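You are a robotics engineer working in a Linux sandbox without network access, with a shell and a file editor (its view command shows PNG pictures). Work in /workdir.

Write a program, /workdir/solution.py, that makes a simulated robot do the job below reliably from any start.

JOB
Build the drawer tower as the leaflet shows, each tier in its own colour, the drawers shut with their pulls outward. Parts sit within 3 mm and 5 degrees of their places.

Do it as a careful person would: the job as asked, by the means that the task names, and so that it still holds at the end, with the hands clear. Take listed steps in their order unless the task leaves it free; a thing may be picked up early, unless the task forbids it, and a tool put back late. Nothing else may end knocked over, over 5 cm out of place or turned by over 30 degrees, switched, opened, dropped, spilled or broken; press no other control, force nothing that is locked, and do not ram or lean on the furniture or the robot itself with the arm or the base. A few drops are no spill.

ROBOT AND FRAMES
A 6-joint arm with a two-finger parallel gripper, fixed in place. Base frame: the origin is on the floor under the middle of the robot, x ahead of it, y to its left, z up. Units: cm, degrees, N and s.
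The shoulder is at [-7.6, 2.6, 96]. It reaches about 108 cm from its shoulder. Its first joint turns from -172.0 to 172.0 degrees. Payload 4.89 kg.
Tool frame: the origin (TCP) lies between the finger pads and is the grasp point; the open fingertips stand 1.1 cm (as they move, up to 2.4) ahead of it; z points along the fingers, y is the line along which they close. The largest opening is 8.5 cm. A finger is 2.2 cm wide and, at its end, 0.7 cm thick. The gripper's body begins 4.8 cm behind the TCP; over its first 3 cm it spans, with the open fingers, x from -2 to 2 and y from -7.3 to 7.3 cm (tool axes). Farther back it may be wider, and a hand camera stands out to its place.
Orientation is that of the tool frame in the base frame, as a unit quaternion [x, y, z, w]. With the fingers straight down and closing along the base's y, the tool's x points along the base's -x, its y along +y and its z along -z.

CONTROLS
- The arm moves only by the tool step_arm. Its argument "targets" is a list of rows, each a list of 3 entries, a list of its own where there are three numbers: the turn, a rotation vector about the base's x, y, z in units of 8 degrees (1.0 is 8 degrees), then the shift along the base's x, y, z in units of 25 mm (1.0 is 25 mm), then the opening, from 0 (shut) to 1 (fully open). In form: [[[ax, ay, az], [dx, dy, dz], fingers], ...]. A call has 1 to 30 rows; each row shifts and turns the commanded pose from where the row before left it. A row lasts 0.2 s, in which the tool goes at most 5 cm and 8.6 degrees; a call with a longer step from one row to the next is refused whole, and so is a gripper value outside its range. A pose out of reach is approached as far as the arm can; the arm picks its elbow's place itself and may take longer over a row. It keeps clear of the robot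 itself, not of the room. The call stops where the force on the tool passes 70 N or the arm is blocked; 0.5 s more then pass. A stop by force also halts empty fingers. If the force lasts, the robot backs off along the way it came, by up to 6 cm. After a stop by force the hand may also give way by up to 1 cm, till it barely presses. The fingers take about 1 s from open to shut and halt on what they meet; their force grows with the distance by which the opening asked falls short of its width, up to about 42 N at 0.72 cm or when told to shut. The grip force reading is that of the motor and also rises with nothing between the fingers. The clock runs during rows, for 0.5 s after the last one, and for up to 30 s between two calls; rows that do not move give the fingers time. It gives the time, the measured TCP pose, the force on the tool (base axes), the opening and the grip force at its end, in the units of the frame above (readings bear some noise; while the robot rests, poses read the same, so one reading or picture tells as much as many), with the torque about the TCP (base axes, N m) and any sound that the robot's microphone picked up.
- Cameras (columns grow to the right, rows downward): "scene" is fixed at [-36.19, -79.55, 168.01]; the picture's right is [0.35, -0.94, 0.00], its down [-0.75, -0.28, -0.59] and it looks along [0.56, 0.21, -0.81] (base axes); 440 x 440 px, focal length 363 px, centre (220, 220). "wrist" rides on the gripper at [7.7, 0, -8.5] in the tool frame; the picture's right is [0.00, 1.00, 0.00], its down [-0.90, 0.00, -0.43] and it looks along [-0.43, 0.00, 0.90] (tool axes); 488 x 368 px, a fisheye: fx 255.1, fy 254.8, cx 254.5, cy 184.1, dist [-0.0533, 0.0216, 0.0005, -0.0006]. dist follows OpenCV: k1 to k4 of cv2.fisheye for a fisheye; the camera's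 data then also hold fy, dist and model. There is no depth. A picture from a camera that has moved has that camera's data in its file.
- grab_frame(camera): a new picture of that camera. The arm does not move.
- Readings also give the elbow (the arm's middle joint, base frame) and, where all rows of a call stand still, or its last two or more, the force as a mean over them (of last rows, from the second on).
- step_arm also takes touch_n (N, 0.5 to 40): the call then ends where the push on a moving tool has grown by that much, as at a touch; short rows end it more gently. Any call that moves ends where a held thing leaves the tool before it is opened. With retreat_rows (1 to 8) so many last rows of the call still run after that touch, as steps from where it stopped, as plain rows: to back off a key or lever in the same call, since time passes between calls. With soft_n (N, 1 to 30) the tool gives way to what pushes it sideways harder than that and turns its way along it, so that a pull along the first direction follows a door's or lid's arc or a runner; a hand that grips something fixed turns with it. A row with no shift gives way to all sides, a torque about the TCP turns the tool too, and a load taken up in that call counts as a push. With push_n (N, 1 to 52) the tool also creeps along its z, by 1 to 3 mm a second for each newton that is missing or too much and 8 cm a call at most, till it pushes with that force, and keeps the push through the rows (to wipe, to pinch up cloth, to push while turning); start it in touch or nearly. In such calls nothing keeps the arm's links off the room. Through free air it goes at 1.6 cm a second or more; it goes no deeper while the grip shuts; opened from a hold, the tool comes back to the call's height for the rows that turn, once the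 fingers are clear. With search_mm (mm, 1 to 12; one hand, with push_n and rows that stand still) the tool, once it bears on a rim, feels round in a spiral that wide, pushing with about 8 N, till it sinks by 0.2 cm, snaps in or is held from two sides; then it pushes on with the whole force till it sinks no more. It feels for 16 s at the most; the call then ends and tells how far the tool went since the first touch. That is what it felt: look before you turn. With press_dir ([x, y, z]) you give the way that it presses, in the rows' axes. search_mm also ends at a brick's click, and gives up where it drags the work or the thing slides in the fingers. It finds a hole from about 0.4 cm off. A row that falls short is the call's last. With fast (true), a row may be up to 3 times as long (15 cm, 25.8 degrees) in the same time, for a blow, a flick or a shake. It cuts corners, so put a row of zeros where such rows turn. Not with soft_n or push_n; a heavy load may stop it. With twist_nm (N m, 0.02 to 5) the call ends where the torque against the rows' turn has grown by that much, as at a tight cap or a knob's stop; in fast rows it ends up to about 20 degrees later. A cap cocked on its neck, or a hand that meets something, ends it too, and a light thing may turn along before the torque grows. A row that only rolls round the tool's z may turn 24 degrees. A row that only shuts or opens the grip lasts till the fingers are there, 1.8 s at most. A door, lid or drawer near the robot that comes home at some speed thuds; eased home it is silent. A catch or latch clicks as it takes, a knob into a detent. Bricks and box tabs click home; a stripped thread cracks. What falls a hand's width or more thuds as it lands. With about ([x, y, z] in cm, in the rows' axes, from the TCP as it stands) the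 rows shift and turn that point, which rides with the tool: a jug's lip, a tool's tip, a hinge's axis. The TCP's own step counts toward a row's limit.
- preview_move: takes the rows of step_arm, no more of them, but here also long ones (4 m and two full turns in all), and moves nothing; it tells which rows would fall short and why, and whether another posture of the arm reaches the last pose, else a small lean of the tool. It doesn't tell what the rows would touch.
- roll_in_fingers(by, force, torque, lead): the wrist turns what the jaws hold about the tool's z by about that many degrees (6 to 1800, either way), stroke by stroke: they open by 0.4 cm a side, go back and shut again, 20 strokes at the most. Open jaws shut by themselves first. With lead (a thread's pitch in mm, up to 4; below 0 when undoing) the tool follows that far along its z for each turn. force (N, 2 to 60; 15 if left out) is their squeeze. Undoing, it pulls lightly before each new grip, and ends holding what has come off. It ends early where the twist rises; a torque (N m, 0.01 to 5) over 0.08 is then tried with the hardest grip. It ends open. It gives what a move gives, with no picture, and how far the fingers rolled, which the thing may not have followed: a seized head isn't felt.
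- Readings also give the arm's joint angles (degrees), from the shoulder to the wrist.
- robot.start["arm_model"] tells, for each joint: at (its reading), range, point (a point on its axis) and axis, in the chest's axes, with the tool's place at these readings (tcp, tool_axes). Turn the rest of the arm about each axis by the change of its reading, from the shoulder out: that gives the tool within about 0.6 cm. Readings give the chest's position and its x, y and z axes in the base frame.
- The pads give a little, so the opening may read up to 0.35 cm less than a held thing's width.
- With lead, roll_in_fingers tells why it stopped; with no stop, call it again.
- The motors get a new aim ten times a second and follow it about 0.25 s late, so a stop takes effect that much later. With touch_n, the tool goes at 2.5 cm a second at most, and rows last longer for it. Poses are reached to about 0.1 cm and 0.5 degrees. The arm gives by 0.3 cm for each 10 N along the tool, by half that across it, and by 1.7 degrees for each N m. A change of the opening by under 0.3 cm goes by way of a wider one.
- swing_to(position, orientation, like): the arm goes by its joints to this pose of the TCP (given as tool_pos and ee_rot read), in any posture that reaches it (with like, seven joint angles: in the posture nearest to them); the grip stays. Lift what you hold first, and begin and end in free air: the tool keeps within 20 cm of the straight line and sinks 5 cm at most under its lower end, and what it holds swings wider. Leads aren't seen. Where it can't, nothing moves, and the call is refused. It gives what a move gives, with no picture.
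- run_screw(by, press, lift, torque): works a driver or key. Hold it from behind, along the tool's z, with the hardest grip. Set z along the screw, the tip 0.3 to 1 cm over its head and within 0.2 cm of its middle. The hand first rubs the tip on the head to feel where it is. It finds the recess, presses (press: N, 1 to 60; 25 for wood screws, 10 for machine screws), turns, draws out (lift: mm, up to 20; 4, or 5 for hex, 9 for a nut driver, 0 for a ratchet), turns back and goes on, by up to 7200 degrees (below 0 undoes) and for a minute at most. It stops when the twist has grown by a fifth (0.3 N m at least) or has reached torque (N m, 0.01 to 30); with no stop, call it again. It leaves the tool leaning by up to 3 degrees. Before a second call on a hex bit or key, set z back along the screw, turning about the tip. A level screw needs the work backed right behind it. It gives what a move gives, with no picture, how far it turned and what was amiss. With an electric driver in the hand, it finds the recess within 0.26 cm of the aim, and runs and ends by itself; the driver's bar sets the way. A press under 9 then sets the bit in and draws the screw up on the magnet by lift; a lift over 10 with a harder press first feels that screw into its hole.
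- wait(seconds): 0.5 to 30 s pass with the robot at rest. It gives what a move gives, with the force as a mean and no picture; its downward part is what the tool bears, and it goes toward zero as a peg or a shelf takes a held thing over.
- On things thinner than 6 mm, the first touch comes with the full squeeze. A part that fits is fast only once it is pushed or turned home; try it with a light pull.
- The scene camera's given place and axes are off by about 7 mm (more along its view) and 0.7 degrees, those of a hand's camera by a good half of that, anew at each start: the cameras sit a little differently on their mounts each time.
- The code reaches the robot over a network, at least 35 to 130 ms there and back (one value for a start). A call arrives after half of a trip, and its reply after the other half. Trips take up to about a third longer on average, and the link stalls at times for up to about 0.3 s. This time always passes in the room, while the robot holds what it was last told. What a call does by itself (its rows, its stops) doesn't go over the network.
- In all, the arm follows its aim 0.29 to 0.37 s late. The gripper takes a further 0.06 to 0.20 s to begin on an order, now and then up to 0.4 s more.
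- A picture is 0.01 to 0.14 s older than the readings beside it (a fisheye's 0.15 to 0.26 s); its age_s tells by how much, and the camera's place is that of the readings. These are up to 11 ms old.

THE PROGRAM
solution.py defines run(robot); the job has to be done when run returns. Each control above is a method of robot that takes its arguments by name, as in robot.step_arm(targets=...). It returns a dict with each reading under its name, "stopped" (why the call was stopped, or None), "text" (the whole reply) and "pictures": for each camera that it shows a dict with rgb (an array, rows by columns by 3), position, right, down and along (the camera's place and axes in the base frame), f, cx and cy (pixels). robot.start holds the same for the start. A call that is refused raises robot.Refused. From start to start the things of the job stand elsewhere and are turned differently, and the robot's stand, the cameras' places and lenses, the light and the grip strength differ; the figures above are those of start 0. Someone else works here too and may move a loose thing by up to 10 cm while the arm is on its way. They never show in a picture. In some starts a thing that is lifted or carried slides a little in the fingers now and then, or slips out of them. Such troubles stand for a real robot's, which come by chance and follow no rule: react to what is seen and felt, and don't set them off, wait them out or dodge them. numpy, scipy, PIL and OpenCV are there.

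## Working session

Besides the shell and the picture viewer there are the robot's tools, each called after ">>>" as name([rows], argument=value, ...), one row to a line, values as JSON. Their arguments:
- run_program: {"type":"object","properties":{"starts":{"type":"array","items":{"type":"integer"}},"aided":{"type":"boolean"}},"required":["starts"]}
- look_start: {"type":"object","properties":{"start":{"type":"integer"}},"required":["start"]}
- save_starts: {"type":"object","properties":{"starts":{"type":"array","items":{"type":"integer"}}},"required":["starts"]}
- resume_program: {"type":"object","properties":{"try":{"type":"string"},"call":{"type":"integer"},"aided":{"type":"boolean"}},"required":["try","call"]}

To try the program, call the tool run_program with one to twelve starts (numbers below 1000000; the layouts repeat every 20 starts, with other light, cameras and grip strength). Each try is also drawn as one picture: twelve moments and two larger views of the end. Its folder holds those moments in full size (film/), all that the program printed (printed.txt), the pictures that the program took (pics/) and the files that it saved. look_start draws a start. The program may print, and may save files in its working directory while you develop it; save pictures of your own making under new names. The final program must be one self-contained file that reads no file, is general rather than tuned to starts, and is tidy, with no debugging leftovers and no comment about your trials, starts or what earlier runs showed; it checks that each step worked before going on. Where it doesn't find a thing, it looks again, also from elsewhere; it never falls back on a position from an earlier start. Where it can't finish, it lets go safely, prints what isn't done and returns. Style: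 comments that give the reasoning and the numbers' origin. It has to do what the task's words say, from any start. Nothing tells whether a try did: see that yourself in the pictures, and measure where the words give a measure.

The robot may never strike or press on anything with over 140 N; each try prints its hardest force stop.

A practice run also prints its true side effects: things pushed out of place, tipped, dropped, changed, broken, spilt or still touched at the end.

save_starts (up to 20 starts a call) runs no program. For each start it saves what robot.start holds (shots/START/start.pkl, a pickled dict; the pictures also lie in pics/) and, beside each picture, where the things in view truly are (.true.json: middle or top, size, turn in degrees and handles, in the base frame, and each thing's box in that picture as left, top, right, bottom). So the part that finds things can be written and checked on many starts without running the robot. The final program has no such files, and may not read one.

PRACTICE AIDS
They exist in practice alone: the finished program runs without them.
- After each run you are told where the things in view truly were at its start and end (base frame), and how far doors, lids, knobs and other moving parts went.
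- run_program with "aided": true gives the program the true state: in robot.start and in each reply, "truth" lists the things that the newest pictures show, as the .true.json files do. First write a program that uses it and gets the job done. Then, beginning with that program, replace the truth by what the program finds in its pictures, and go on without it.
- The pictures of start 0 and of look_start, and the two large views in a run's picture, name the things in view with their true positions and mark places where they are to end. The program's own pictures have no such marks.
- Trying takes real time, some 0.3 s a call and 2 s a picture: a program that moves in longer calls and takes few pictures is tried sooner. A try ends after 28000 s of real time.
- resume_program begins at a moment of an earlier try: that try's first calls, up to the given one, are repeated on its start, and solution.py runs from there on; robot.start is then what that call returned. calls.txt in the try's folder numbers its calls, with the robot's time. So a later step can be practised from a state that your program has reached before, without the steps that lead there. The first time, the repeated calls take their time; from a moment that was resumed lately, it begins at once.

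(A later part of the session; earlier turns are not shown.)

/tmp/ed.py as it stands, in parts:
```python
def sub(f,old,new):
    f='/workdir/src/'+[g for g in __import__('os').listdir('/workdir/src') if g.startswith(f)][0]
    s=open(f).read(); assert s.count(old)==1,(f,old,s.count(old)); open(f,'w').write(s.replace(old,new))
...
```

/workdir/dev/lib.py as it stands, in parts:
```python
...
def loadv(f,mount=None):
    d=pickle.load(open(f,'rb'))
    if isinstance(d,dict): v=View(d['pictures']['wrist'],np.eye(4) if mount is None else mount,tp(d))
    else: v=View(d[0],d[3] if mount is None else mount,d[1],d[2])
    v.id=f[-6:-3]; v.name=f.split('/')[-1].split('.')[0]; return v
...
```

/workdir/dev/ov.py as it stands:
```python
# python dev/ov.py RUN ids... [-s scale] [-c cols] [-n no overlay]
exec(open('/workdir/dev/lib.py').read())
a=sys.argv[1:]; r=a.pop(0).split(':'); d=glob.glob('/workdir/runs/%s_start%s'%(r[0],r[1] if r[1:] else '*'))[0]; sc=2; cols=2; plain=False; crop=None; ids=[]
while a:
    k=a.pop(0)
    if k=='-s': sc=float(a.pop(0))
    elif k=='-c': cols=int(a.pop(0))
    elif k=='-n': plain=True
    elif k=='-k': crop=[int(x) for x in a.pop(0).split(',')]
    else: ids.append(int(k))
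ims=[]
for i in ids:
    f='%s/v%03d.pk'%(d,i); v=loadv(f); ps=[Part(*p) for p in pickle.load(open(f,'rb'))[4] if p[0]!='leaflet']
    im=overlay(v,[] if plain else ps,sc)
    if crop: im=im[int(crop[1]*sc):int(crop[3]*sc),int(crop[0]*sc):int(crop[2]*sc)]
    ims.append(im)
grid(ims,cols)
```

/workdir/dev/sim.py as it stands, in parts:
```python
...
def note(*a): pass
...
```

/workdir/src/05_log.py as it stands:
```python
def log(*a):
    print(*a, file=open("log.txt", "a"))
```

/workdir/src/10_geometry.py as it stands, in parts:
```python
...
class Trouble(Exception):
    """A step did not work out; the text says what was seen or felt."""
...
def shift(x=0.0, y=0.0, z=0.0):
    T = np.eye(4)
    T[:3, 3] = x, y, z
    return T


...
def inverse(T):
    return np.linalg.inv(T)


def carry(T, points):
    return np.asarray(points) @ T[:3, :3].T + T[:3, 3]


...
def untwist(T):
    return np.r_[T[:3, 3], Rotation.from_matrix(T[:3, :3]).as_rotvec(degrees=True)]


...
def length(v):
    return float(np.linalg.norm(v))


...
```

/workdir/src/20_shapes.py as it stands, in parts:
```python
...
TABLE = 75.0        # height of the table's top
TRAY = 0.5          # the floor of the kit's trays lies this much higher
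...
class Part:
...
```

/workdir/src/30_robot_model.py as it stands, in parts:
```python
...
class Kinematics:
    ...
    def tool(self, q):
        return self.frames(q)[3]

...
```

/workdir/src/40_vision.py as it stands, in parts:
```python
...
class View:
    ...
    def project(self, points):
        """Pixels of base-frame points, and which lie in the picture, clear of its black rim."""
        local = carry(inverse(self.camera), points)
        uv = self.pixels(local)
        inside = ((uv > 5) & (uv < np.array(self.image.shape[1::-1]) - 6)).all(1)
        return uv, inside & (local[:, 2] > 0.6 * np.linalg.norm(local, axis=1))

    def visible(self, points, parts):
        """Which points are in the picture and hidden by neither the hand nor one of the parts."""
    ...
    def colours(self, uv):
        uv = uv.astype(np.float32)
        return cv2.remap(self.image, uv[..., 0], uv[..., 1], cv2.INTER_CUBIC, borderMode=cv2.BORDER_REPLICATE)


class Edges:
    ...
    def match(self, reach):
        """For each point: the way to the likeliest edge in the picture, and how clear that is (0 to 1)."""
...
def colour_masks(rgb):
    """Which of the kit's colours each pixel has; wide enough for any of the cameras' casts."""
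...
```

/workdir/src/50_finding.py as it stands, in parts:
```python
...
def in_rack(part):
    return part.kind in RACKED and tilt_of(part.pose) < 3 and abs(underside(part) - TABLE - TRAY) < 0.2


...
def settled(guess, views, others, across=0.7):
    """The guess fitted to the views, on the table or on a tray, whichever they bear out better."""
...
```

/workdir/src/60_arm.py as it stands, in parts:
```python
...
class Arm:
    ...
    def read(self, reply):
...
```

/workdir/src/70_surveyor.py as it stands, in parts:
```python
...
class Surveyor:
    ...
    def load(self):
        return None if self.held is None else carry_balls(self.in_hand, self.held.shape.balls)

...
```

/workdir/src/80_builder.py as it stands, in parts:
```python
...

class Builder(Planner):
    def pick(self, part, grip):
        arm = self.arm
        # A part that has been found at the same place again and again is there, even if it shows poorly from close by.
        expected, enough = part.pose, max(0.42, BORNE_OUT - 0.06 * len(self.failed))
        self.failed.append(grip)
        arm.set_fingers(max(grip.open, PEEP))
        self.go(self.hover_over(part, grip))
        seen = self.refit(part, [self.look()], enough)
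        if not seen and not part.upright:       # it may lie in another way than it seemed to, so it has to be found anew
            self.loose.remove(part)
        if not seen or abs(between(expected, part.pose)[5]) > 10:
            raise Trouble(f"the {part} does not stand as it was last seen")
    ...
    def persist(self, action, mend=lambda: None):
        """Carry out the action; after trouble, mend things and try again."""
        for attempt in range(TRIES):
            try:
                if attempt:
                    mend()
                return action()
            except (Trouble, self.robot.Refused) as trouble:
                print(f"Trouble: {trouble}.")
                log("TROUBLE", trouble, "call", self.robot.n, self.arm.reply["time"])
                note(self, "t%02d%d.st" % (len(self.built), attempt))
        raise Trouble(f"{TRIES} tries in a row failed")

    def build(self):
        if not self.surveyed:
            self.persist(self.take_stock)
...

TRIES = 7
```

```bash
cd /workdir && sed -n 70,90p runs/065_start1184/log.txt; python dev/ov.py 065:1184 32 33 34 36 -s 1.3; cat src/40_vision.py | sed -n 150,400p
```

```text
  eased [-0.02 -0.71  0.65  0.13  0.09  0.2 ] [-0.5 -0.3 -0.8]
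  eased [ 0.02  0.01  0.6  -0.13  0.1   0.04] [ 0.4  0.4 -1.5]
  seat [ 0.03 -0.03  0.07 -0.13  0.1   0.2 ] 0.27
  track 31 pink base 0.87 [-0.01  0.04  0.16]
  check 31 pink wide drawer 0.95 [ 0.06 -0.02  0.04  0.   -0.    0.29] 
STEP 4 ('divider', 'yellow') 256.3 call 135
plan yellow divider 0.0 [-64.35  46.97  74.72 121.69  90.    25.77] [-44.33  26.36 111.16 137.52  90.   -11.93]
  refit 32 yellow divider 0.77 0.0 [-0.02  0.74  0.   -0.    0.    1.75]
  gripped 0.28 31.1 [-1.47 -0.15  0.09] [-0.01 -0.04  0.    0.16  0.   -0.17]
  lifted 0.28 [-0.33 -0.13  0.17] 272.1
  edgewise 33 yellow divider 3 2.5 [ 0.9  -0.15  0.41] MOVED [-0.01 -0.32  0.16]
  edgewise 34 yellow divider 3 1.5 [ 0.82 -0.05 -0.54] MOVED [-0.02 -0.04 -0.05]
  track 34 pink base 0.81 [-0.06  0.01 -0.18]
  track 34 pink wide drawer 0.92 [ 0.   -0.03  0.04]
  seat [-0.07  0.08  4.05  0.18 -0.02  0.21] 0.28
  seat [ 0.03  0.07  4.04  0.18 -0.02  0.21] 0.28
  seat [ 0.04  0.05  4.05  0.18 -0.02 -0.15] 0.28
  edgewise 35 yellow divider 3 1.4 [ 0.8 -0.1  0. ] MOVED [-0.04  0.02 -0.03]
  seat [ 0.01  0.03  4.05  0.14 -0.06 -0.13] 0.28
  edgewise 36 yellow divider 3 1.7 [-0.03  0.3  -0.27] MOVED [-0.01  0.01 -0.04]
  seat [ 0.04  0.04  4.    0.16 -0.02 -0.25] 0.28
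        return way, np.minimum(1, peak / self.CLEAR) * (score.max(1) > 0)

    def residuals(self, reach):
        """Ways to the edges with their least-squares weights."""
        way, clear = self.match(reach)
        robust = np.clip(1 - (way / (0.8 * reach)) ** 2, 0, 1) ** 2
        return way, self.best * clear ** 2 * robust


def edges_of(parts, views, others):
    return [edges for edges in (Edges(view, parts, others) for view in views) if edges.count >= 8]


def move(parts, frame, six):
    """Move the parts as one by a twist in `frame`; returns the frame moved along."""
    moved = frame @ twist(six)
    for part in parts:
        part.pose = moved @ inverse(frame) @ part.pose
    return moved


def scan(parts, views, others, frame, spans):
    """Try all twists on a grid within `spans` and take the one that puts most points on edges.

    Thin walls have edges a few pixels apart, between which a plain fit would get caught.
    """
    found = edges_of(parts, views, others)
    if not found:
        return frame
    slopes = np.vstack([edges.jacobian(frame) for edges in found])
    reach = int(min(45, np.percentile(np.abs(slopes) @ spans, 80))) + 2
    change = np.vstack([edges.profiles(reach) for edges in found])
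    weight = np.concatenate([edges.weight * np.where(edges.crowded, 0.5, 1) * edges.gather(lambda p: p.shape.rarity)
                             for edges in found])
    gain = change / (change + Edges.CLEAR) * weight[:, None]
    every = len(gain) // 500 + 1
    gain, slopes = np.pad(gain[::every], ((0, 0), (1, 1))), slopes[::every]
    # One step of the grid moves the points by about 1.2 px, or more if the grid would be too large.
    steps = spans * np.sqrt((slopes ** 2).mean(0)) / 1.2
    while np.prod(2 * np.ceil(steps) + 1) > 20000:
        steps *= 0.9
    grid = np.stack(np.meshgrid(*[np.linspace(-s, s, 2 * int(np.ceil(n)) + 1) for s, n in zip(spans, steps)]), -1)
    grid = grid.reshape(-1, 6).astype(np.float32)
    scores = np.zeros(len(grid))
    for row, slope in zip(gain, slopes.astype(np.float32)):
        scores += row[np.clip((2 * (grid @ slope + reach) + 1.5).astype(int), 0, len(row) - 1)]
    scores *= 1 - 0.03 * (np.abs(grid) / np.maximum(spans, 1e-6)).max(1)    # in doubt, stay near
    return move(parts, frame, grid[scores.argmax()].astype(float))


def fit(parts, views, others, frame, sigmas, spans=None, reaches=(4, 3, 2, 2)):
    """Move the parts as one onto their edges. `sigmas` tell how far each twist in `frame` may be off."""
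    prior, stiffness = frame, 1 / np.array(sigmas, float) ** 2
    if spans is not None:
        frame = scan(parts, views, others, frame, np.array(spans, float))
    found = edges_of(parts, views, others)
    for reach in reaches:
        # Points share their errors in runs along an edge, so they count a fifth each.
        normal, right = np.diag(stiffness), -stiffness * untwist(inverse(prior) @ frame)
        for edges in found:
            edges.place()
            slopes, (way, weight) = edges.jacobian(frame), edges.residuals(reach)
            normal += 0.2 * slopes.T @ (slopes * weight[:, None])
            right += 0.2 * slopes.T @ (weight * way)
        frame = move(parts, frame, np.linalg.solve(normal, right))
    return np.sqrt(np.diag(np.linalg.inv(normal)))


def tally(parts, views, others):
    """How much of the parts' edges the pictures show within a pixel of its place, and how much they should."""
    hit = total = 0
    for edges in edges_of(parts, views, others):
        way, clear = edges.match(2)
        near = np.abs(way) < np.where(edges.crowded, 1.5, 1.0)
        weight = edges.weight * edges.gather(lambda p: p.shape.rarity)
        hit += (weight * near * np.clip(2.5 * clear - 0.35, 0, 1)).sum()
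        total += weight.sum()
    return hit, total


def support(parts, views, others):
    hit, total = tally(parts, views, others)
    return hit / (total + 0.5)


def steady_fit(parts, views, others):
    """Copies of standing parts, fitted as one but held near their known place."""
    trials = [part.at(part.pose) for part in parts]
    fit(trials, views, others, parts[0].pose, (0.1, 0.1, 1e-3, 1e-3, 1e-3, 0.4), reaches=(3, 2, 2))
    return trials


def nudge_of(parts, views, others):
    """The motion by which standing parts have been pushed out of their known place.

    A view that shows little of them can be fitted in many ways, so only a clearly better place counts.
    """
    frame, same, moved = parts[0].pose, steady_fit(parts, views, others), [part.at(part.pose) for part in parts]
    fit(moved, views, others, frame, (0.5, 0.5, 1e-3, 1e-3, 1e-3, 3), (0.8, 0.8, 0, 0, 0, 3))
    scores = support(same, views, others), support(moved, views, others)
    change = untwist(inverse(same[0].pose) @ moved[0].pose)
    clear = (np.abs(change) > (0.12, 0.12, 0.2, 1.2, 1.2, 1.2)).any() and scores[1] > scores[0] + 0.08
    log("  nudge", views[0].id, np.round(scores, 2), "MOVED", change[[0, 1, 5]]) if clear else None
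    return moved[0].pose @ inverse(frame) if clear else np.eye(4)


def grip_frame(part, pads):
    """Axes at the pads' middle: y is the line along which they close, z the held part's axis that points up."""
    frame = pads.copy()
    frame[:3, 2] = max([*part.pose[:3, :3].T, *-part.pose[:3, :3].T], key=lambda axis: axis[2])
    frame[:3, 0] = np.cross(frame[:3, 1], frame[:3, 2])
    frame[:3, 1] = np.cross(frame[:3, 2], frame[:3, 0])
    frame[:3, :3] /= np.linalg.norm(frame[:3, :3], axis=0)
    return frame


def track_edgewise(part, view, frame):
    """Fit a side or divider in the fingers, from the pose in which it was taken. True if it has moved.

    The camera sees it edge-on, so only its few short cross edges tell how it lies in its own plane.
    """
    shape, reach = part.shape, 50
    view.before = part.pose  # log
    fit([part], [view], [], frame, (1e-3, 0.08, 1e-3, 0.5, 1e-3, 0.4), (0, 0.17, 0, 0, 0, 0), (3, 2, 2))
    cross = np.abs(shape.along[:, 0]) > 0.5
    corners, first = np.unique(shape.probes[cross] * (0, 1, 1), axis=0, return_index=True)
    seen = ~ray_blocked(carry(inverse(part.pose), view.camera[:3, 3]), corners, shape.boxes)
    points = carry(part.pose, corners[seen])
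    uv = view.project(points)[0]
    columns = uv[:, None] + np.arange(-2 * reach - 1, 2 * reach + 2)[:, None] * [0, 0.5]
    colour = np.mean([view.colours(columns + [across, 0]) for across in np.linspace(-1, 1, 7) * 8 * shape.high[0]], 0)
    change = np.linalg.norm(colour[:, 2:] - colour[:, :-2], axis=2)
    sharp = np.maximum(0, change - 0.8 * cv2.blur(change, (13, 1)))     # shadows change the colour slowly
    worth = sharp / (sharp + 0.012) * np.where(shape.outer[cross][first][seen], 1, 0.6)[:, None]
    if part.kind == "divider":      # it has three such edges at most, but nothing else has its colour
        own = colour_masks(colour[:, 1:-1])[part.colour]
        for end, inward in ((uv[:, 1].argmin(), 1), (uv[:, 1].argmax(), -1)):
            worth[end] += 1.5 * (np.convolve(own[end], inward * np.sign(np.arange(8, -9, -1)) / 8, "same"))
    worth *= columns[:, 1:-1, 1] < len(view.image) - view.PALM_ROWS

    loose = 0.8 + 1.2 * abs(carry(inverse(frame), part.middle)[0])      # held off balance, it pivots more
    farthest = 2.2 if part.kind == "side" else 1.2                      # beyond that it would have left the fingers
    aside, down, pivot = (axis.ravel() for axis in np.meshgrid(
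        np.arange(-36, 37) / 40, np.arange(-0.2, farthest, 0.05), np.arange(-18, 19) / 6 * loose))
    local = carry(inverse(frame), points)
    flat = (local[:, 0] + 1j * local[:, 2]) * np.exp(-1j * np.radians(pivot))[:, None] + (aside - 1j * down)[:, None]
    moved = np.dstack([flat.real, np.broadcast_to(local[:, 1], flat.shape), flat.imag])
    ways = view.project(carry(frame, moved.reshape(-1, 3)))[0][:, 1].reshape(flat.shape) - uv[:, 1]
    scores = worth[np.arange(len(uv)), np.round(2 * (ways + reach)).astype(int).clip(0, 4 * reach)].sum(1)
    # The edges are rounded, so a part that has not moved may seem 1.5 mm too high and a little turned.
    steady = (down < 0.06) & (np.abs(pivot) < 0.7) & (np.abs(aside) < 0.3)
    # It seldom moves along its length, so that has to be borne out by two more edges.
    scores += 0.3 * steady - 0.15 * (np.minimum(10, (aside / 0.07) ** 2) + (pivot / loose) ** 2 + np.abs(down))
    best = scores.argmax()
    log("  edgewise", view.id, part, len(uv), round(scores[best], 1), np.array([aside[best], down[best], pivot[best]]), "" if steady[best] else "MOVED", untwist(inverse(view.before) @ part.pose)[[0, 4, 5]])
    six = np.array([aside[best], 0, -down[best], 0, pivot[best], 0])
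    move([part], frame, six * (1, 0, 0, 0, 0, 0) if steady[best] else six)
    return not steady[best]


def track_held(part, view, others, frame, usual):
    """Fit any other part in the fingers, from the pose in which it was last seen and had the `usual` support.

    It can only slide down, pivot if it is held off balance and, if it is a plate that has slid, droop.
    """
    lever = carry(inverse(frame), part.middle)
    swing, droop = 2.5 * lever[0], -5 * np.sign(lever[1]) * (part.kind in ("base", "deck"))
    steady = part.at(part.pose)
    fit([steady], [view], others, frame, (0.04, 0.05, 0.03, 0.4, 0.2, 0.3), reaches=(3, 2, 2))
    trials = [(support([steady], [view], others) + 0.05, steady)]
    slides = (0.2, 0.8, 1.4, 2.0) if trials[0][0] < usual else ()
    for slide, pivot in itertools.product(slides, (0, 1, 2) if abs(swing) > 2 else (0,)):
        there = frame @ shift(z=-slide) @ turn(droop * (slide > 1), pivot * swing)
        trial = part.at(there @ inverse(frame) @ part.pose)
        loose = 0.6 + abs(droop) * (slide > 1), 1 + abs(swing) / 2
        fit([trial], [view], others, there, (0.04 + abs(swing) / 80, 0.06 + loose[0] / 30, 0.4, *loose, 0.5),
            (abs(swing) / 80, 0, 0.35, loose[0] - 0.6, loose[1], 0))
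        trials.append((support([trial], [view], others), trial))
    best = max(trials, key=lambda pair: pair[0])
    log("  held", view.id, part, round(usual, 2), round(trials[0][0] - .05, 2), round(best[0], 2), "" if best is trials[0] else "MOVED", untwist(inverse(frame) @ best[1].pose @ inverse(part.pose) @ frame))
    part.pose = best[1].pose


def colour_masks(rgb):
    """Which of the kit's colours each pixel has; wide enough for any of the cameras' casts."""
    r, g, b = np.moveaxis(np.asarray(rgb, np.float32) + 0.02, -1, 0)
    most, least = np.maximum(np.maximum(r, g), b), np.minimum(np.minimum(r, g), b)
    return {"pink": (r > 1.3 * g) & (b > 1.05 * g) & (r > b),
            "blue": (b > 1.4 * r) & (g > 1.1 * r) & (b > g),
            "yellow": (g > 1.6 * b) & (r > 0.95 * g) & (r < 1.45 * g),
            "white": (most < 1.35 * least) & (most > 0.2),
            "bright": (most < 1.35 * least) * np.clip((most - 0.45) / 0.15, 0, 1)}


def colour_share(part, views, others):
    """The share of the part's visible surface that has its colour."""
    spots, hits = carry(part.pose, part.shape.spots), [False]
    if part.kind == "divider":
        spots = spots[spots[:, 2] > TABLE + 2.6]
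    if part.kind == "side" and part.upright:    # in the rack, its faces take on the neighbours' colours
        spots = spots[part.shape.spots[:, 2] > WALL - 0.1]
    for view in views:
        seen = spots[view.visible(spots, [part, *others])]
        if len(seen):
            hits += list(colour_masks(view.colours(view.project(seen)[0][None]))[part.colour][0])
    return np.mean(hits)


def resting_frame(part):
    """Level axes at the part's middle, with y along the part's own."""
    along = part.pose[:3, 1 if abs(part.pose[2, 1]) < 0.7 else 2]
    return shift(*part.middle) @ turn(z=np.degrees(np.arctan2(-along[0], along[1])))


def align(view, parts):
    """Search for the camera's error in this one view, so that no edge is taken for its neighbour."""
    trials = [part.at(part.pose) for part in parts]
    fit(trials, [view], [], shift(*np.mean([part.middle for part in parts], 0)),
        (1, 1, 0.5, 0.2, 0.2, 0.6), (1.3, 1.3, 0.6, 0, 0, 0), (3, 2, 2))
    view.nudge = inverse(view.given @ view.mount) @ parts[0].pose @ inverse(trials[0].pose) @ view.camera


def calibrate(parts, views, reaches, height_sigma):
    """Fit the camera's mounting error together with the resting parts' places, over many views."""
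    mount, size = views[0].mount, 6 + 6 * (len(parts) + len(views))
    # The mount is off by some 4 mm and 0.4 degrees, a reading by 0.3 mm and 0.06 degrees.
    stiffness = 1 / np.r_[[0.5] * 3, [0.6] * 3, [5, 5, height_sigma, 1e-3, 1e-3, 20] * len(parts),
                          ([0.03] * 3 + [0.06] * 3) * len(views)] ** 2
    for reach in reaches:
        now = np.r_[untwist(mount), np.zeros(6 * len(parts)), *[untwist(view.nudge) for view in views]]
        normal, right = np.diag(stiffness), -stiffness * now
        for i, part in enumerate(parts):
            for edges in edges_of([part], views, [p for p in parts if p is not part]):
                way, weight = edges.residuals(reach)
                if weight.sum() < 0.2 * edges.best.sum():       # the part was moved before or since this view
                    continue
                of_camera = -edges.jacobian(edges.view.camera)
                slopes = np.c_[of_camera, edges.jacobian(resting_frame(part)), of_camera]
                index = (6 * np.array([0, 1 + i, 1 + len(parts) + views.index(edges.view)])[:, None] + range(6)).ravel()
                normal[np.ix_(index, index)] += 0.2 * slopes.T @ (slopes * weight[:, None])
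                right[index] += 0.2 * slopes.T @ (weight * way)
        step = np.linalg.solve(normal, right).reshape(size // 6, 6)
        mount[:] = mount @ twist(step[0])
        for part, six in zip(parts, step[1:]):
            move([part], resting_frame(part), six)
        for view, six in zip(views, step[1 + len(parts):]):
            view.nudge = view.nudge @ twist(six)
```

View /workdir/v/a.png

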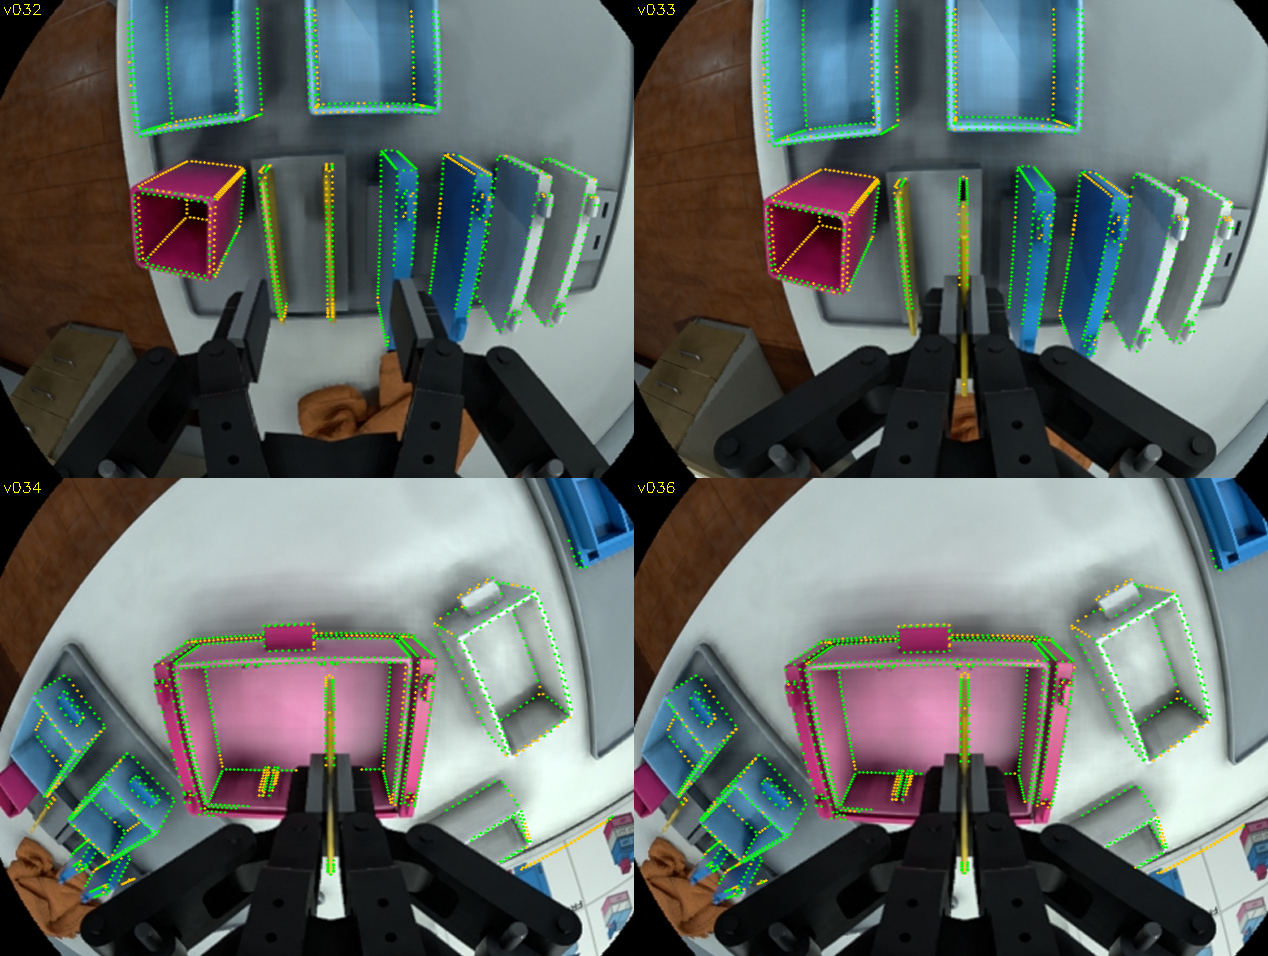

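```bash
cd /workdir && grep -n "def settled" -A45 src/50_finding.py; cat dev/ov.py; cat dev/lib.py | head -70
```

```text
202:def settled(guess, views, others, across=0.7):
203-    """The guess fitted to the views, on the table or on a tray, whichever they bear out better."""
204-    levels = (TRAY,) if guess.kind in RACKED and tilt_of(guess.pose) < 20 else (0, TRAY)    # the racks stand on a tray
205-    if raised(guess):
206-        levels = (underside(guess) - TABLE,)
207-    tries = [guess.at(levelled(guess, level)) for level in levels]
208-    for part in tries:
209-        fit([part], views, others, resting_frame(part), (1, 1, 0.02, 1e-3, 1e-3, 6), (across, 0.7, 0, 0, 0, 4), (3, 2, 2))
210-    return max(tries, key=lambda part: support([part], views, others))
211-
212-
213-def propped(part, views, others):
214-    """The part as it is or, if the views clearly bear that out better, with one side propped up."""
215-    frame, tries = resting_frame(part), [part]
216-    for axis, angle in itertools.product("xy", (-12, -6, 6, 12)):
217-        tries.append(settled(part.at(frame @ turn(**{axis: angle}) @ inverse(frame) @ part.pose), views, others))
218-        fit(tries[-1:], views, others, resting_frame(tries[-1]), (0.3, 0.3, 0.3, 3, 3, 2), (0, 0, 0.3, 3, 3, 0))
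219-    return max(tries, key=lambda trial: support([trial], views, others) + 0.08 * (trial is part))
220-
221-
222-def confirm(kind, colour, count, choices, views, others, fallen):
223-    """Fit the first few guesses that lie clear of the `others`; returns up to `count` true parts.
224-
225-    Each of the choices is a list of poses in one attitude. A `fallen` part may lie on a rim or on its neighbour.
226-    """
227-    def clear_of(things, part, more=0):
228-        slack = 1.0 if fallen and not (kind in RACKED and part.upright) else 0.3
229-        return not any(clash(part, thing, slack + more) for thing in things)
230-
231-    def possible(part):     # what little shows of a place that is mostly hidden would fit almost anything
232-        return (raised(part) or clear_of(others, part, 0.3)) and any(shown(part, view, others) > 0.35 for view in views)
233-
234-    scored, found = [], []
235-    for poses in choices:
236-        for guess in itertools.islice(filter(possible, (Part(kind, colour, pose) for pose in poses)), 3 + 3 * count):
237-            near = nearest_views(guess, views, 4)
238-            across = 1.3 if kind in RACKED else 0.7     # the chart may take a thin part's lower edge for its upper one
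239-            part = settled(guess, near, others, across)
240-            if judge(part, near, others) > 0.4:     # from nearer by, a second fit may get it right
241-                part = max(part, settled(part, near, others, across), key=lambda part: support([part], near, others))
242-                if fallen and not in_rack(part):
243-                    part = propped(part, near, others)
244-                face_about(part, nearest_views(part, views, 6), others)
245-                log("  guess", part, part.middle, round(tilt_of(part.pose)), round(judge(part, near, others), 2), round(evidence(part, near, others), 1)) if fallen else None
246-                # Out of its rack, a thin part has so few edges that other things may happen to fit them.
247-                stray = kind in RACKED and not in_rack(part)
# python dev/ov.py RUN ids... [-s scale] [-c cols] [-n no overlay]
exec(open('/workdir/dev/lib.py').read())
a=sys.argv[1:]; r=a.pop(0).split(':'); d=glob.glob('/workdir/runs/%s_start%s'%(r[0],r[1] if r[1:] else '*'))[0]; sc=2; cols=2; plain=False; crop=None; ids=[]
while a:
    k=a.pop(0)
    if k=='-s': sc=float(a.pop(0))
    elif k=='-c': cols=int(a.pop(0))
    elif k=='-n': plain=True
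    elif k=='-k': crop=[int(x) for x in a.pop(0).split(',')]
    else: ids.append(int(k))
ims=[]
for i in ids:
    f='%s/v%03d.pk'%(d,i); v=loadv(f); ps=[Part(*p) for p in pickle.load(open(f,'rb'))[4] if p[0]!='leaflet']
    im=overlay(v,[] if plain else ps,sc)
    if crop: im=im[int(crop[1]*sc):int(crop[3]*sc),int(crop[0]*sc):int(crop[2]*sc)]
    ims.append(im)
grid(ims,cols)
import os; os.environ['OMP_NUM_THREADS']='1'; os.environ['OPENBLAS_NUM_THREADS']='1'
import pickle,glob,json,time,sys
for _f in sorted(glob.glob('/workdir/src/*.py')): exec(compile(open(_f).read(),_f,'exec'))
np.set_printoptions(precision=2,suppress=True,linewidth=170)
def tp(r):
    T=shift(*r['tool_pos']); T[:3,:3]=Rotation.from_quat(r['ee_rot']).as_matrix(); return T
def loadv(f,mount=None):
    d=pickle.load(open(f,'rb'))
    if isinstance(d,dict): v=View(d['pictures']['wrist'],np.eye(4) if mount is None else mount,tp(d))
    else: v=View(d[0],d[3] if mount is None else mount,d[1],d[2])
    v.id=f[-6:-3]; v.name=f.split('/')[-1].split('.')[0]; return v
def ray(v,u,w):
    c=v.lens; K=np.array([[c['f'],0,c['cx']],[0,c['fy'],c['cy']],[0,0,1]])
    x=cv2.fisheye.undistortPoints(np.array([[[u,w]]],float),K,np.array(c['dist']))[0,0]; r=v.camera[:3,:3]@[x[0],x[1],1]; return v.camera[:3,3],r/length(r)
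def tri(rs):
    A=sum(np.eye(3)-np.outer(r,r) for o,r in rs); b=sum((np.eye(3)-np.outer(r,r))@o for o,r in rs); return np.linalg.solve(A,b)
def overlay(v,parts,sc=2,others=(),hand=False):
    im=cv2.resize(v.lens['rgb'][...,::-1],None,fx=sc,fy=sc,interpolation=cv2.INTER_CUBIC)
    for p in parts:
        e=Edges(v,[p],[q for q in [*parts,*others] if q is not p])
        if e.count:
            way,w=e.residuals(2)
            for u,ww in zip(e.uv,w/e.weight.clip(.01)): cv2.circle(im,tuple(np.round(((u+.5)*sc-.5)*16).astype(int)),12,(0,255,0) if ww>.5 else (0,200,255),-1,cv2.LINE_AA,4)
    if hand:
        for lo,hi in v.hand-[[[-.12],[.12]]]:
            uv,ok=v.project(carry(v.tool,np.array(list(itertools.product(*zip(lo,hi))))))
            cv2.polylines(im,[cv2.convexHull((uv*sc).astype(np.int32))],True,(0,0,255),1)
    cv2.putText(im,getattr(v,'name',''),(3,14),0,.5,(0,255,255),1)
    return im
def grid(ims,cols,out='/workdir/v/a.png'):
    ims=list(ims)
    while len(ims)%cols: ims.append(np.zeros_like(ims[0]))
    cv2.imwrite(out,np.vstack([np.hstack(ims[i:i+cols]) for i in range(0,len(ims),cols)]))
```

```bash
cd /workdir && python dev/ov.py 065:1184 32 33 -s 4 -k 170,100,320,320 -n && cp v/a.png v/b.png; python dev/ov.py 065:1184 32 33 -s 4 -k 170,100,320,320; python -c "
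import cv2,numpy as np
cv2.imwrite('v/a.png',np.hstack([cv2.imread('v/b.png'),cv2.imread('v/a.png')]))"; grep -h "refit.*divider" runs/06[045]_*/log.txt runs/05[45]_*/log.txt | awk '{print}' | sed 's/\[/ /;s/\]/ /' | awk '{y=$8; if (y<0) y=-y; print y}' | sort -n | awk '{a[NR]=$1} END {print NR, a[int(NR*.5)], a[int(NR*.8)], a[int(NR*.9)], a[int(NR*.95)], a[NR-2],a[NR-1],a[NR]}'
```

```text
255 0.04 0.07 0.1 0.18 0.51 0.65 0.74
```

View /workdir/v/a.png

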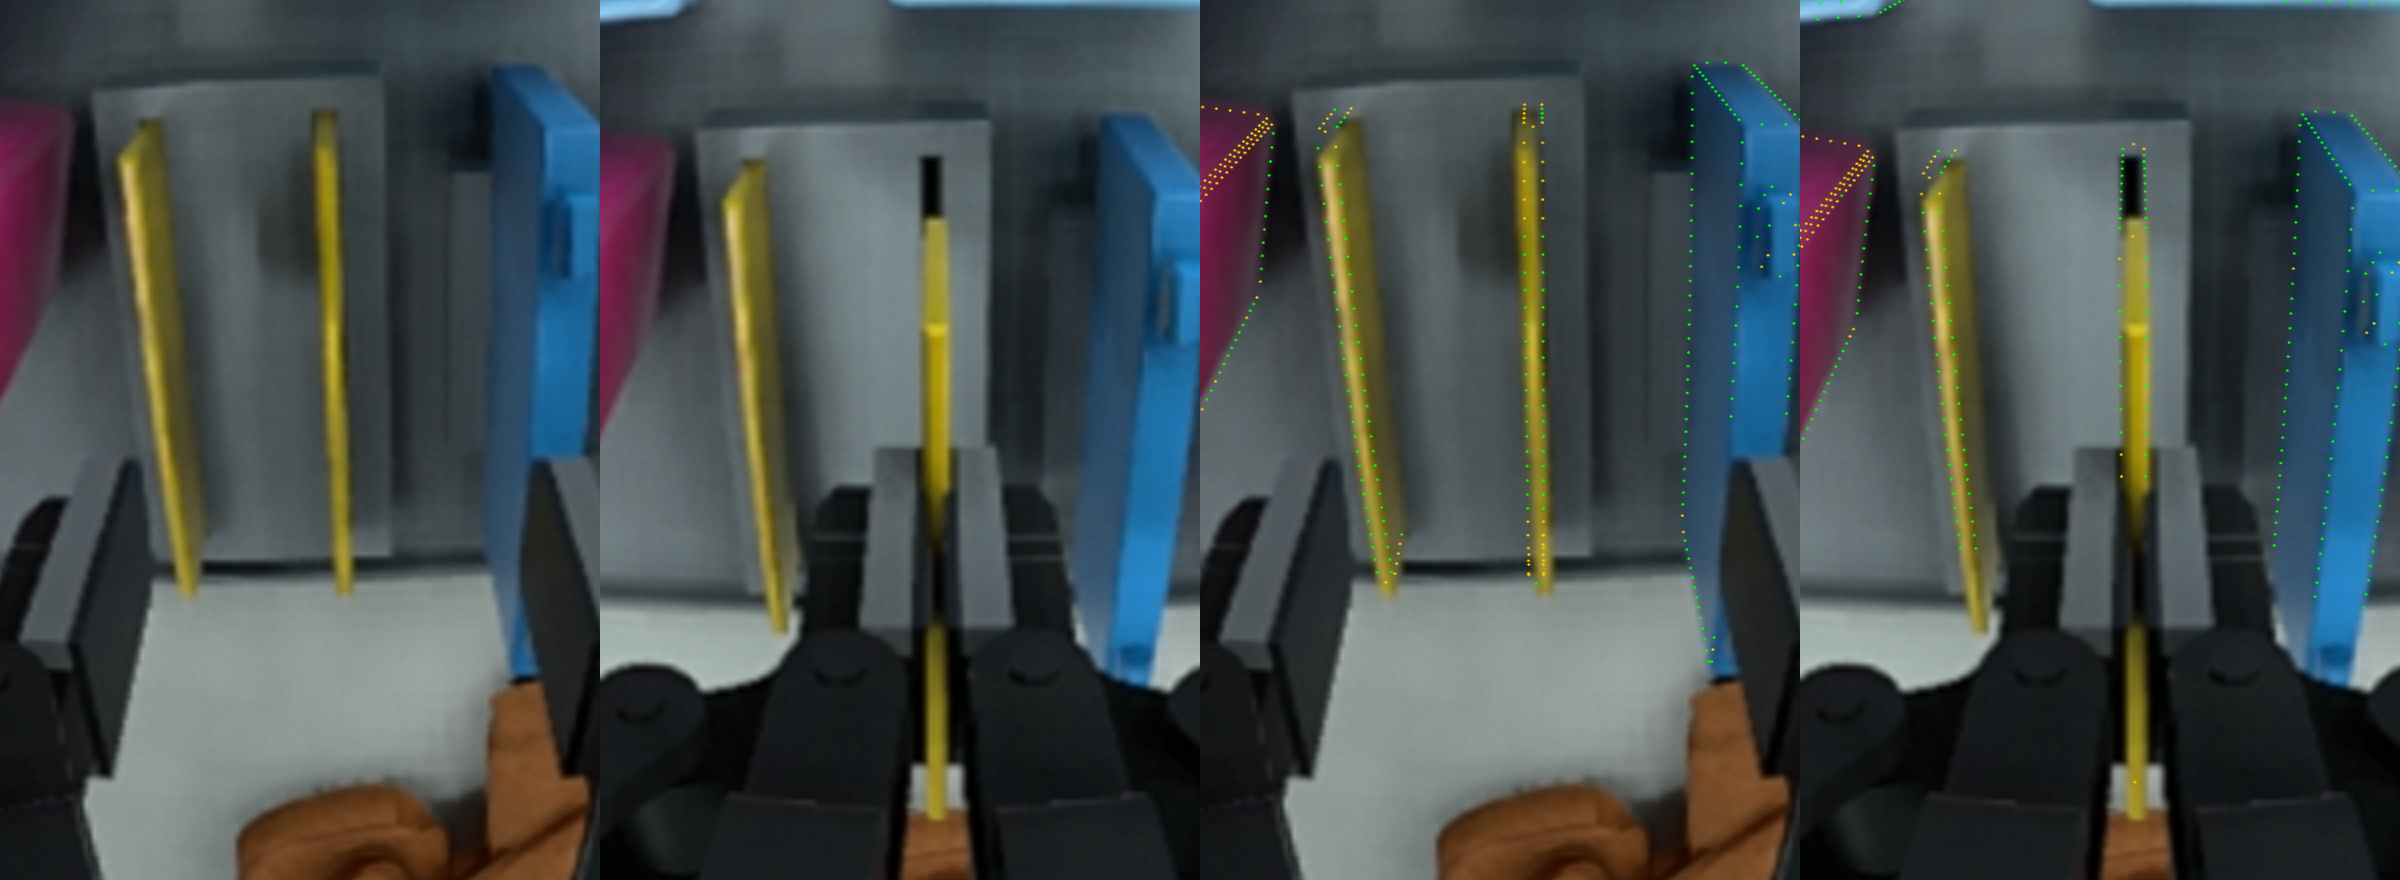

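```bash
cd /workdir && grep -n "2\.6\|def in_rack" -A2 src/*.py | head -50; sed -n 1,75p src/40_vision.py; grep -n "divider" src/20_shapes.py
```

```text
src/20_shapes.py:106:    return Shape([(-half, half, -4.65, 4.65, 0, 4.2 - ROUNDED), (-1.27, 1.27, -5.97, -4.65, 2.28, 2.67)],
src/20_shapes.py-107-                 [(0.24 - half, half - 0.24, -4.42, 4.42, 0.28, 5)], extra)
src/20_shapes.py-108-
--
src/30_robot_model.py:31:CAMERA_CASE = as_corners([(3.9, 10.8, -2.6, 2.6, -14, -7.0)])
src/30_robot_model.py-32-
src/30_robot_model.py-33-
--
src/40_vision.py:94:                keep &= points[:, 2] > TABLE + 2.6
src/40_vision.py-95-            self.picked.append(index[keep])
src/40_vision.py-96-        self.count = sum(map(len, self.picked))
--
src/40_vision.py:348:        spots = spots[spots[:, 2] > TABLE + 2.6]
src/40_vision.py-349-    if part.kind == "side" and part.upright:    # in the rack, its faces take on the neighbours' colours
src/40_vision.py-350-        spots = spots[part.shape.spots[:, 2] > WALL - 0.1]
--
src/50_finding.py:153:def in_rack(part):
src/50_finding.py-154-    return part.kind in RACKED and tilt_of(part.pose) < 3 and abs(underside(part) - TABLE - TRAY) < 0.2
src/50_finding.py-155-
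# ---------------------------------------------------------------------------
# Measuring: the models' edges are fitted to the edges in the hand camera's pictures.
# ---------------------------------------------------------------------------

class View:
    """One picture. `mount` is shared by all views of a camera: its error on its mount."""

    PALM_ROWS = 45      # the palm takes up so many of the hand camera's lowest rows

    def __init__(self, picture, mount, tool=None, gap=WIDEST):
        self.lens, self.tool, self.mount = picture, tool, mount
        self.given = shift(*picture["position"])
        self.given[:3, :3] = Rotation.from_matrix(
            np.column_stack([picture["right"], picture["down"], picture["along"]])).as_matrix()
        rgb = picture["rgb"].astype(np.float32)
        self.image = cv2.GaussianBlur(rgb * (0.8 / np.percentile(rgb.max(2), 90)), (0, 0), 0.6)
        self.hand = np.vstack([finger_boxes(gap), PALM - [0, 0, 0.8]]) + [[[-0.12], [0.12]]]    # the palm's rim is cut back
        self.nudge = np.eye(4)      # this picture's own small error of pose

    @property
    def camera(self):
        return self.given @ self.mount @ self.nudge

    def imagined_from(self, tool):
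        """The same camera with the tool elsewhere, to tell what it would see."""
        view = copy.copy(self)
        view.tool, view.given = tool, tool @ inverse(self.tool) @ self.given
        return view

    def pixels(self, local):
        """Pinhole or fisheye projection of points in the camera's frame."""
        lens = self.lens
        if "dist" not in lens:
            return local[:, :2] / local[:, 2:].clip(1e-6) * lens["f"] + [lens["cx"], lens["cy"]]
        off = np.hypot(local[:, 0], local[:, 1]) + 1e-9
        angle = np.arctan2(off, local[:, 2])
        scale = angle * np.polyval([*lens["dist"][::-1], 1], angle ** 2) / off
        return local[:, :2] * scale[:, None] * [lens["f"], lens["fy"]] + [lens["cx"], lens["cy"]]

    def uncovered(self):
        """1 for the pixels that the hand leaves free."""
        free = np.ones(self.image.shape[:2], np.float32)
        if self.tool is not None:
            for low, high in self.hand:
                corners = carry(inverse(self.given) @ self.tool, list(itertools.product(*zip(low, high))))
                if corners[:, 2].min() > 1:
                    cv2.fillConvexPoly(free, cv2.convexHull(self.pixels(corners).astype(np.int32)), 0)
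            free[-self.PALM_ROWS:] = 0      # too near for its corners to give its outline
        return cv2.erode(free, np.ones((15, 15)))

    def project(self, points):
        """Pixels of base-frame points, and which lie in the picture, clear of its black rim."""
        local = carry(inverse(self.camera), points)
        uv = self.pixels(local)
        inside = ((uv > 5) & (uv < np.array(self.image.shape[1::-1]) - 6)).all(1)
        return uv, inside & (local[:, 2] > 0.6 * np.linalg.norm(local, axis=1))

    def visible(self, points, parts):
        """Which points are in the picture and hidden by neither the hand nor one of the parts."""
        seen, eye = self.project(points)[1], self.camera[:3, 3]
        solids = [] if self.tool is None else [(self.tool, self.hand)]
        if seen.any():
            middle = points[seen].mean(0)
            spread, ray = np.linalg.norm(points[seen] - middle, axis=1).max(), middle - eye
            for part in parts:
                share = np.clip((part.middle - eye) @ ray / (ray @ ray), 0, 1)
                if length(eye + share * ray - part.middle) < spread + part.shape.radius:
                    solids.append((part.pose, part.shape.boxes))
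        for pose, boxes in solids:
            back = inverse(pose)
            seen[seen] = ~ray_blocked(carry(back, eye), carry(back, points[seen]), boxes)
        return seen

    def colours(self, uv):
        uv = uv.astype(np.float32)
123:    "divider": Shape([(-0.14, 0.14, -4.3, 4.3, 0, 3.68)]),
140:       ("divider", "yellow", 2)]
143:RACKED = {"side": 3.6, "divider": 3.0}      # these cannot stand by themselves and come in racks, so far apart
146:ALIKE = {"side": (0, 180), "divider": (0, 180), "cup": (0, 90, 180, 270)}
```

```bash
cd /workdir; cat > dev/divy.py <<'E'
exec(open('/workdir/dev/lib.py').read())
import re
def slide_onto_colour(divider, views, others):
    along, length_ = np.arange(-6.3, 6.31, 0.05), round(2 * divider.shape.high[1] / 0.05)
    heights = np.linspace(max(TABLE + 2.6 - divider.pose[2, 3], 0.1), divider.shape.high[2] - 0.05, 4)
    points = carry(divider.pose, [(0, y, z) for y in along for z in heights])
    misses = sum(view.visible(points, others) & ~colour_masks(view.colours(view.project(points)[0][None]))[divider.colour][0]
                 for view in views)
    sums = np.convolve(misses.reshape(len(along), -1).sum(1), np.ones(length_ + 1), "valid")
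    slides = np.linspace(-2, 2, len(sums))
    best=sums<=sums.min()+1
    return slides[(sums + 4 * np.abs(slides)).argmin()], slides[best].min(), slides[best].max(), sums.min()
rows=[]
for d in sorted(glob.glob('runs/06[045]_*')+glob.glob('runs/05[45]_*')):
    L=open(d+'/log.txt').read().split('\n')
    for i,l in enumerate(L):
        m=re.match(r'  refit (\d+) yellow divider',l)
        if not m: continue
        nxt=[x for x in L[i+1:i+6] if 'edgewise' in x]
        f='%s/v%03d.pk'%(d,int(m[1]))
        if not os.path.exists(f) or not nxt: continue
        v=loadv(f); ps=[Part(*p) for p in pickle.load(open(f,'rb'))[4] if p[0]!='leaflet']
        ds=[p for p in ps if p.kind=='divider' and in_rack(p)]
        if not ds: continue
        p=min(ds,key=lambda p:length((p.middle-v.tool[:3,3])[:2])); o=[q for q in ps if q is not p]
        t=settled(p,[v],o); dy=untwist(inverse(p.pose)@t.pose)[1]
        r=slide_onto_colour(t,[v],o)
        sg=np.sign(t.pose[:3,1]@v.tool[:3,0])
        aside=float(nxt[0].split('[')[1].split()[0])
        rows.append((d[5:],m[1],round(dy*sg,2),*np.round(np.array(r[:3])*sg,2),r[3],aside))
for r in rows:
    if abs(r[2])>.15 or abs(r[3])>.1 or abs(r[-1])>.1 or r[-2]>20: print(*r)
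A=np.array([r[2:] for r in rows],float); print(len(A)); lo=np.minimum(A[:,2],A[:,3]);hi=np.maximum(A[:,2],A[:,3])
print(np.percentile(lo,[2,10,50,90,98]),np.percentile(hi,[2,10,50,90,98]))
E
python dev/divy.py
```

```text
054_start1115 36 0.15 0.1 0.15 0.05 0.0 0.12
054_start1118 35 0.05 -0.0 0.1 -0.05 0.0 0.12
054_start1118 40 0.08 -0.15 -0.1 -0.3 4.0 0.12
055_start1130 40 0.02 -0.05 -0.0 -0.25 0.0 0.12
055_start1131 33 0.3 -0.0 0.15 -0.05 0.0 0.05
055_start1131 38 0.24 -0.0 0.05 -0.05 0.0 0.0
060_start1141 33 -0.04 0.15 0.25 0.1 0.0 -0.05
060_start1148 44 0.31 -0.15 -0.1 -0.2 0.0 0.2
060_start1148 52 0.43 -0.4 -0.35 -0.5 0.0 0.57
060_start1151 36 0.01 0.15 0.3 0.1 0.0 -0.07
060_start1151 41 -0.14 0.3 0.35 0.25 0.0 -0.33
064_start1170 39 0.22 0.05 0.1 -0.0 0.0 0.05
064_start1171 33 0.21 0.05 0.1 -0.0 0.0 0.03
064_start1173 32 0.08 -0.15 -0.1 -0.3 6.0 0.03
065_start1183 37 0.11 0.15 0.45 0.1 0.0 0.05
065_start1184 32 0.74 -0.9 -0.85 -1.05 0.0 0.9
065_start1184 114 -0.65 -0.0 0.05 -0.15 3.0 0.0
065_start1190 45 0.02 0.35 0.5 0.3 45.0 0.03
065_start1190 63 -0.01 0.25 0.3 0.2 29.0 0.07
065_start1190 264 -0.24 0.05 0.15 -0.0 0.0 0.0
115
[-0.3  -0.1   0.    0.05  0.17] [-0.1   0.05  0.15  0.2   0.35]
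```

```bash
cd /workdir && for d in runs/04[2467]_* runs/05[45]_* runs/06[045]_*; do n=$(grep -c TROUBLE $d/log.txt); ok=$(grep -c "tower is built" $d/printed.txt); [ $n -gt 1 ] && echo -n "${d#runs/}:$n:$ok:$(grep -E '^(STEP|TROUBLE)' $d/log.txt | tail -1 | grep -oE '[0-9]+\.[0-9]' | head -1)  "; done; echo; cat dev/ed.py
```

```text
044_start1000:3:1:1085.6  044_start1030:2:1:1175.1  046_start1101:5:1:1164.0  046_start1102:5:1:1191.2  046_start1109:19:0:3555.3  046_start1110:2:1:1067.5  047_start1113:9:0:1175.5  047_start1115:7:0:517.6  047_start1117:6:1:1337.1  047_start1118:8:0:1126.8  047_start1120:7:0:1867.3  054_start1123:7:0:763.1  054_start1124:7:0:1155.6  055_start1131:2:1:1170.3  055_start1132:8:0:651.4  055_start1137:7:0:789.8  055_start1139:2:1:1178.7  060_start1140:8:0:1487.0  060_start1145:8:0:581.9  060_start1150:8:0:785.5  060_start1152:7:0:763.8  064_start1171:3:1:1141.5  064_start1177:3:1:1262.8  065_start1178:39:0:3840.3  065_start1179:6:1:1400.4  065_start1181:7:0:520.0  065_start1182:7:0:1122.4  065_start1183:3:1:1372.8  065_start1184:9:0:1492.1  065_start1185:8:0:651.1  065_start1186:2:1:1186.3  065_start1187:9:0:1037.5  065_start1188:9:0:1493.1  065_start1190:8:0:2201.6  
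def sub(f,old,new):
    f='/workdir/src/'+[g for g in __import__('os').listdir('/workdir/src') if g.startswith(f)][0]
    s=open(f).read(); assert s.count(old)==1,(f,old,s.count(old)); open(f,'w').write(s.replace(old,new))
def span(f,a,b,new):
    f='/workdir/src/'+[g for g in __import__('os').listdir('/workdir/src') if g.startswith(f)][0]
    s=open(f).read(); i=s.index(a); j=s.index(b,i) if b else len(s); open(f,'w').write(s[:i]+new+s[j:])
```

```bash
cd /workdir && python - <<'E'
exec(open('dev/ed.py').read())
sub('50','''def settled(guess, views, others, across=0.7):''','''def slide_onto_colour(divider, views, others):
    """An upright divider's ends are too short to fit by. But nothing else has its colour, so it is slid along
    its length, by up to 2 cm, till all that stands out of the rack shows that colour."""
    step, (_, half, top) = 0.05, divider.shape.high
    along = np.arange(-half - 2, half + 2 + step / 2, step)
    points = carry(divider.pose, [(0, y, z) for y in along for z in np.linspace(RACK_TOP - TRAY, top - step, 4)])
    misses = sum(view.visible(points, others) & ~shows_colour(view, points, divider.colour) for view in views)
    counts = np.convolve(misses.reshape(len(along), -1).sum(1), np.ones(round(2 * half / step) + 1), "valid")
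    slides = np.linspace(-2, 2, len(counts))
    divider.pose = divider.pose @ shift(y=slides[(counts + 4 * np.abs(slides)).argmin()])


def settled(guess, views, others, across=0.7):''')
sub('50','''(across, 0.7, 0, 0, 0, 4), (3, 2, 2))
    return max(tries''','''(across, 0.7, 0, 0, 0, 4), (3, 2, 2))
        if part.kind == "divider" and in_rack(part) and views:
            slide_onto_colour(part, views, others)
    return max(tries''')
sub('40','''def colour_share(part, views, others):''','''def shows_colour(view, points, colour):
    return colour_masks(view.colours(view.project(points)[0][None]))[colour][0]


def colour_share(part, views, others):''')
sub('40','list(colour_masks(view.colours(view.project(seen)[0][None]))[part.colour][0])','list(shows_colour(view, seen, part.colour))')
sub('40','keep &= points[:, 2] > TABLE + 2.6','keep &= points[:, 2] > TABLE + RACK_TOP')
sub('40','spots[spots[:, 2] > TABLE + 2.6]','spots[spots[:, 2] > TABLE + RACK_TOP]')
sub('80','''                note(self, "t%02d%d.st" % (len(self.built), attempt))
        raise Trouble(f"{TRIES} tries in a row failed")''','''                note(self, "t%02d%d.st" % (len(self.built), attempt))
            self.troubles += 1
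            if self.troubles >= 2 * self.TRIES:     # then something is amiss that more tries will not mend
                raise Trouble("too much has gone wrong")
        raise Trouble(f"{self.TRIES} tries in a row failed")''')
sub('80','for attempt in range(TRIES):','for attempt in range(self.TRIES):')
sub('80','''

TRIES = 7
''','')
sub('80','''class Builder(Planner):
''','''class Builder(Planner):
    TRIES = 7       # for any one step
    troubles = 0    # so far, over all steps

''')
E
tail -5 src/80_builder.py; grep -n "^TRAY\|^TABLE" src/*.py; sed -n 88,96p src/40_vision.py
```

```text
        self.held = None
        if self.leaflet:
            self.go(shift(*self.kinematics.spot(48, self.ahead, 108)) @ pointing(self.ahead))


src/20_shapes.py:88:TABLE = 75.0        # height of the table's top
src/20_shapes.py:89:TRAY = 0.5          # the floor of the kit's trays lies this much higher
            # Farther than 20 cm, every second point will do.
            every = 1 if length(part.middle - view.camera[:3, 3]) < 20 else 2
            index = np.arange(0, len(shape.points), every)
            points = carry(part.pose, shape.probes[index])
            keep = view.visible(points, [*parts, *others])
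            if part.kind == "divider":      # the holder hides its lower half
                keep &= points[:, 2] > TABLE + RACK_TOP
            self.picked.append(index[keep])
        self.count = sum(map(len, self.picked))
```

```bash
cd /workdir && python - <<'E'
exec(open('dev/ed.py').read())
sub('20','''TRAY = 0.5          # the floor of the kit's trays lies this much higher
''','''TRAY = 0.5          # the floor of the kit's trays lies this much higher
RACK_TOP = 2.6      # and the top of the dividers' rack this much
''')
E
cat dev/off.py; ls runs/065_start1184 | head -20; ls runs/065_start1184/*.st | head -3
```

```text
# offline access to saved states
exec(open('/workdir/dev/lib.py').read())
exec(open('/workdir/dev/hook.py').read().replace('Builder.look=_l',''))
def log(*a): print(*a)
class R0:
    start=None; Refused=Exception
def state(f): return load_state(f,R0())
def topmap(b,cell=.25,z=TABLE):
    k=b.kinematics; mid=k.polar(b.leaflet.middle)[1]
    ch=Chart(b.survey,k.spot(70,mid,0),55,cell)
    size=ch.xy.shape[:2]; pts=np.c_[ch.xy.reshape(-1,2),np.full(np.prod(size),z)]
    tot=np.zeros(size+(3,)); W=np.zeros(size)
    for v,free in zip(ch.views,ch.free):
        uv,ins=v.project(pts); uv=uv.reshape(*size,2).astype(np.float32); seen=ins.reshape(size)*cv2.remap(free,uv,None,cv2.INTER_NEAREST)
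        r=pts-v.camera[:3,3]; w=seen*(30*r[:,2]/(r**2).sum(1)).reshape(size)**8
        tot+=w[...,None]*v.colours(uv); W+=w
    im=(tot/(W[...,None]+1e-12)*255).clip(0,255).astype(np.uint8)[...,::-1].copy()
    def px(p): return tuple(np.round((np.asarray(p)[:2]-ch.xy[0,0])/cell).astype(int)[::-1].tolist())
    return im,px,ch
def outline(im,px,p,col):
    c=carry(p.pose,p.shape.corners); cv2.polylines(im,[cv2.convexHull(np.array([px(q) for q in c]))],True,col,1)
calls.txt
film
film.png
log.txt
pics
printed.txt
s00.st
s01.st
s02.st
s03.st
s04.st
s05.st
solution.py
t040.st
t041.st
t050.st
t051.st
t052.st
t053.st
t054.st
runs/065_start1184/s00.st
runs/065_start1184/s01.st
runs/065_start1184/s02.st
```

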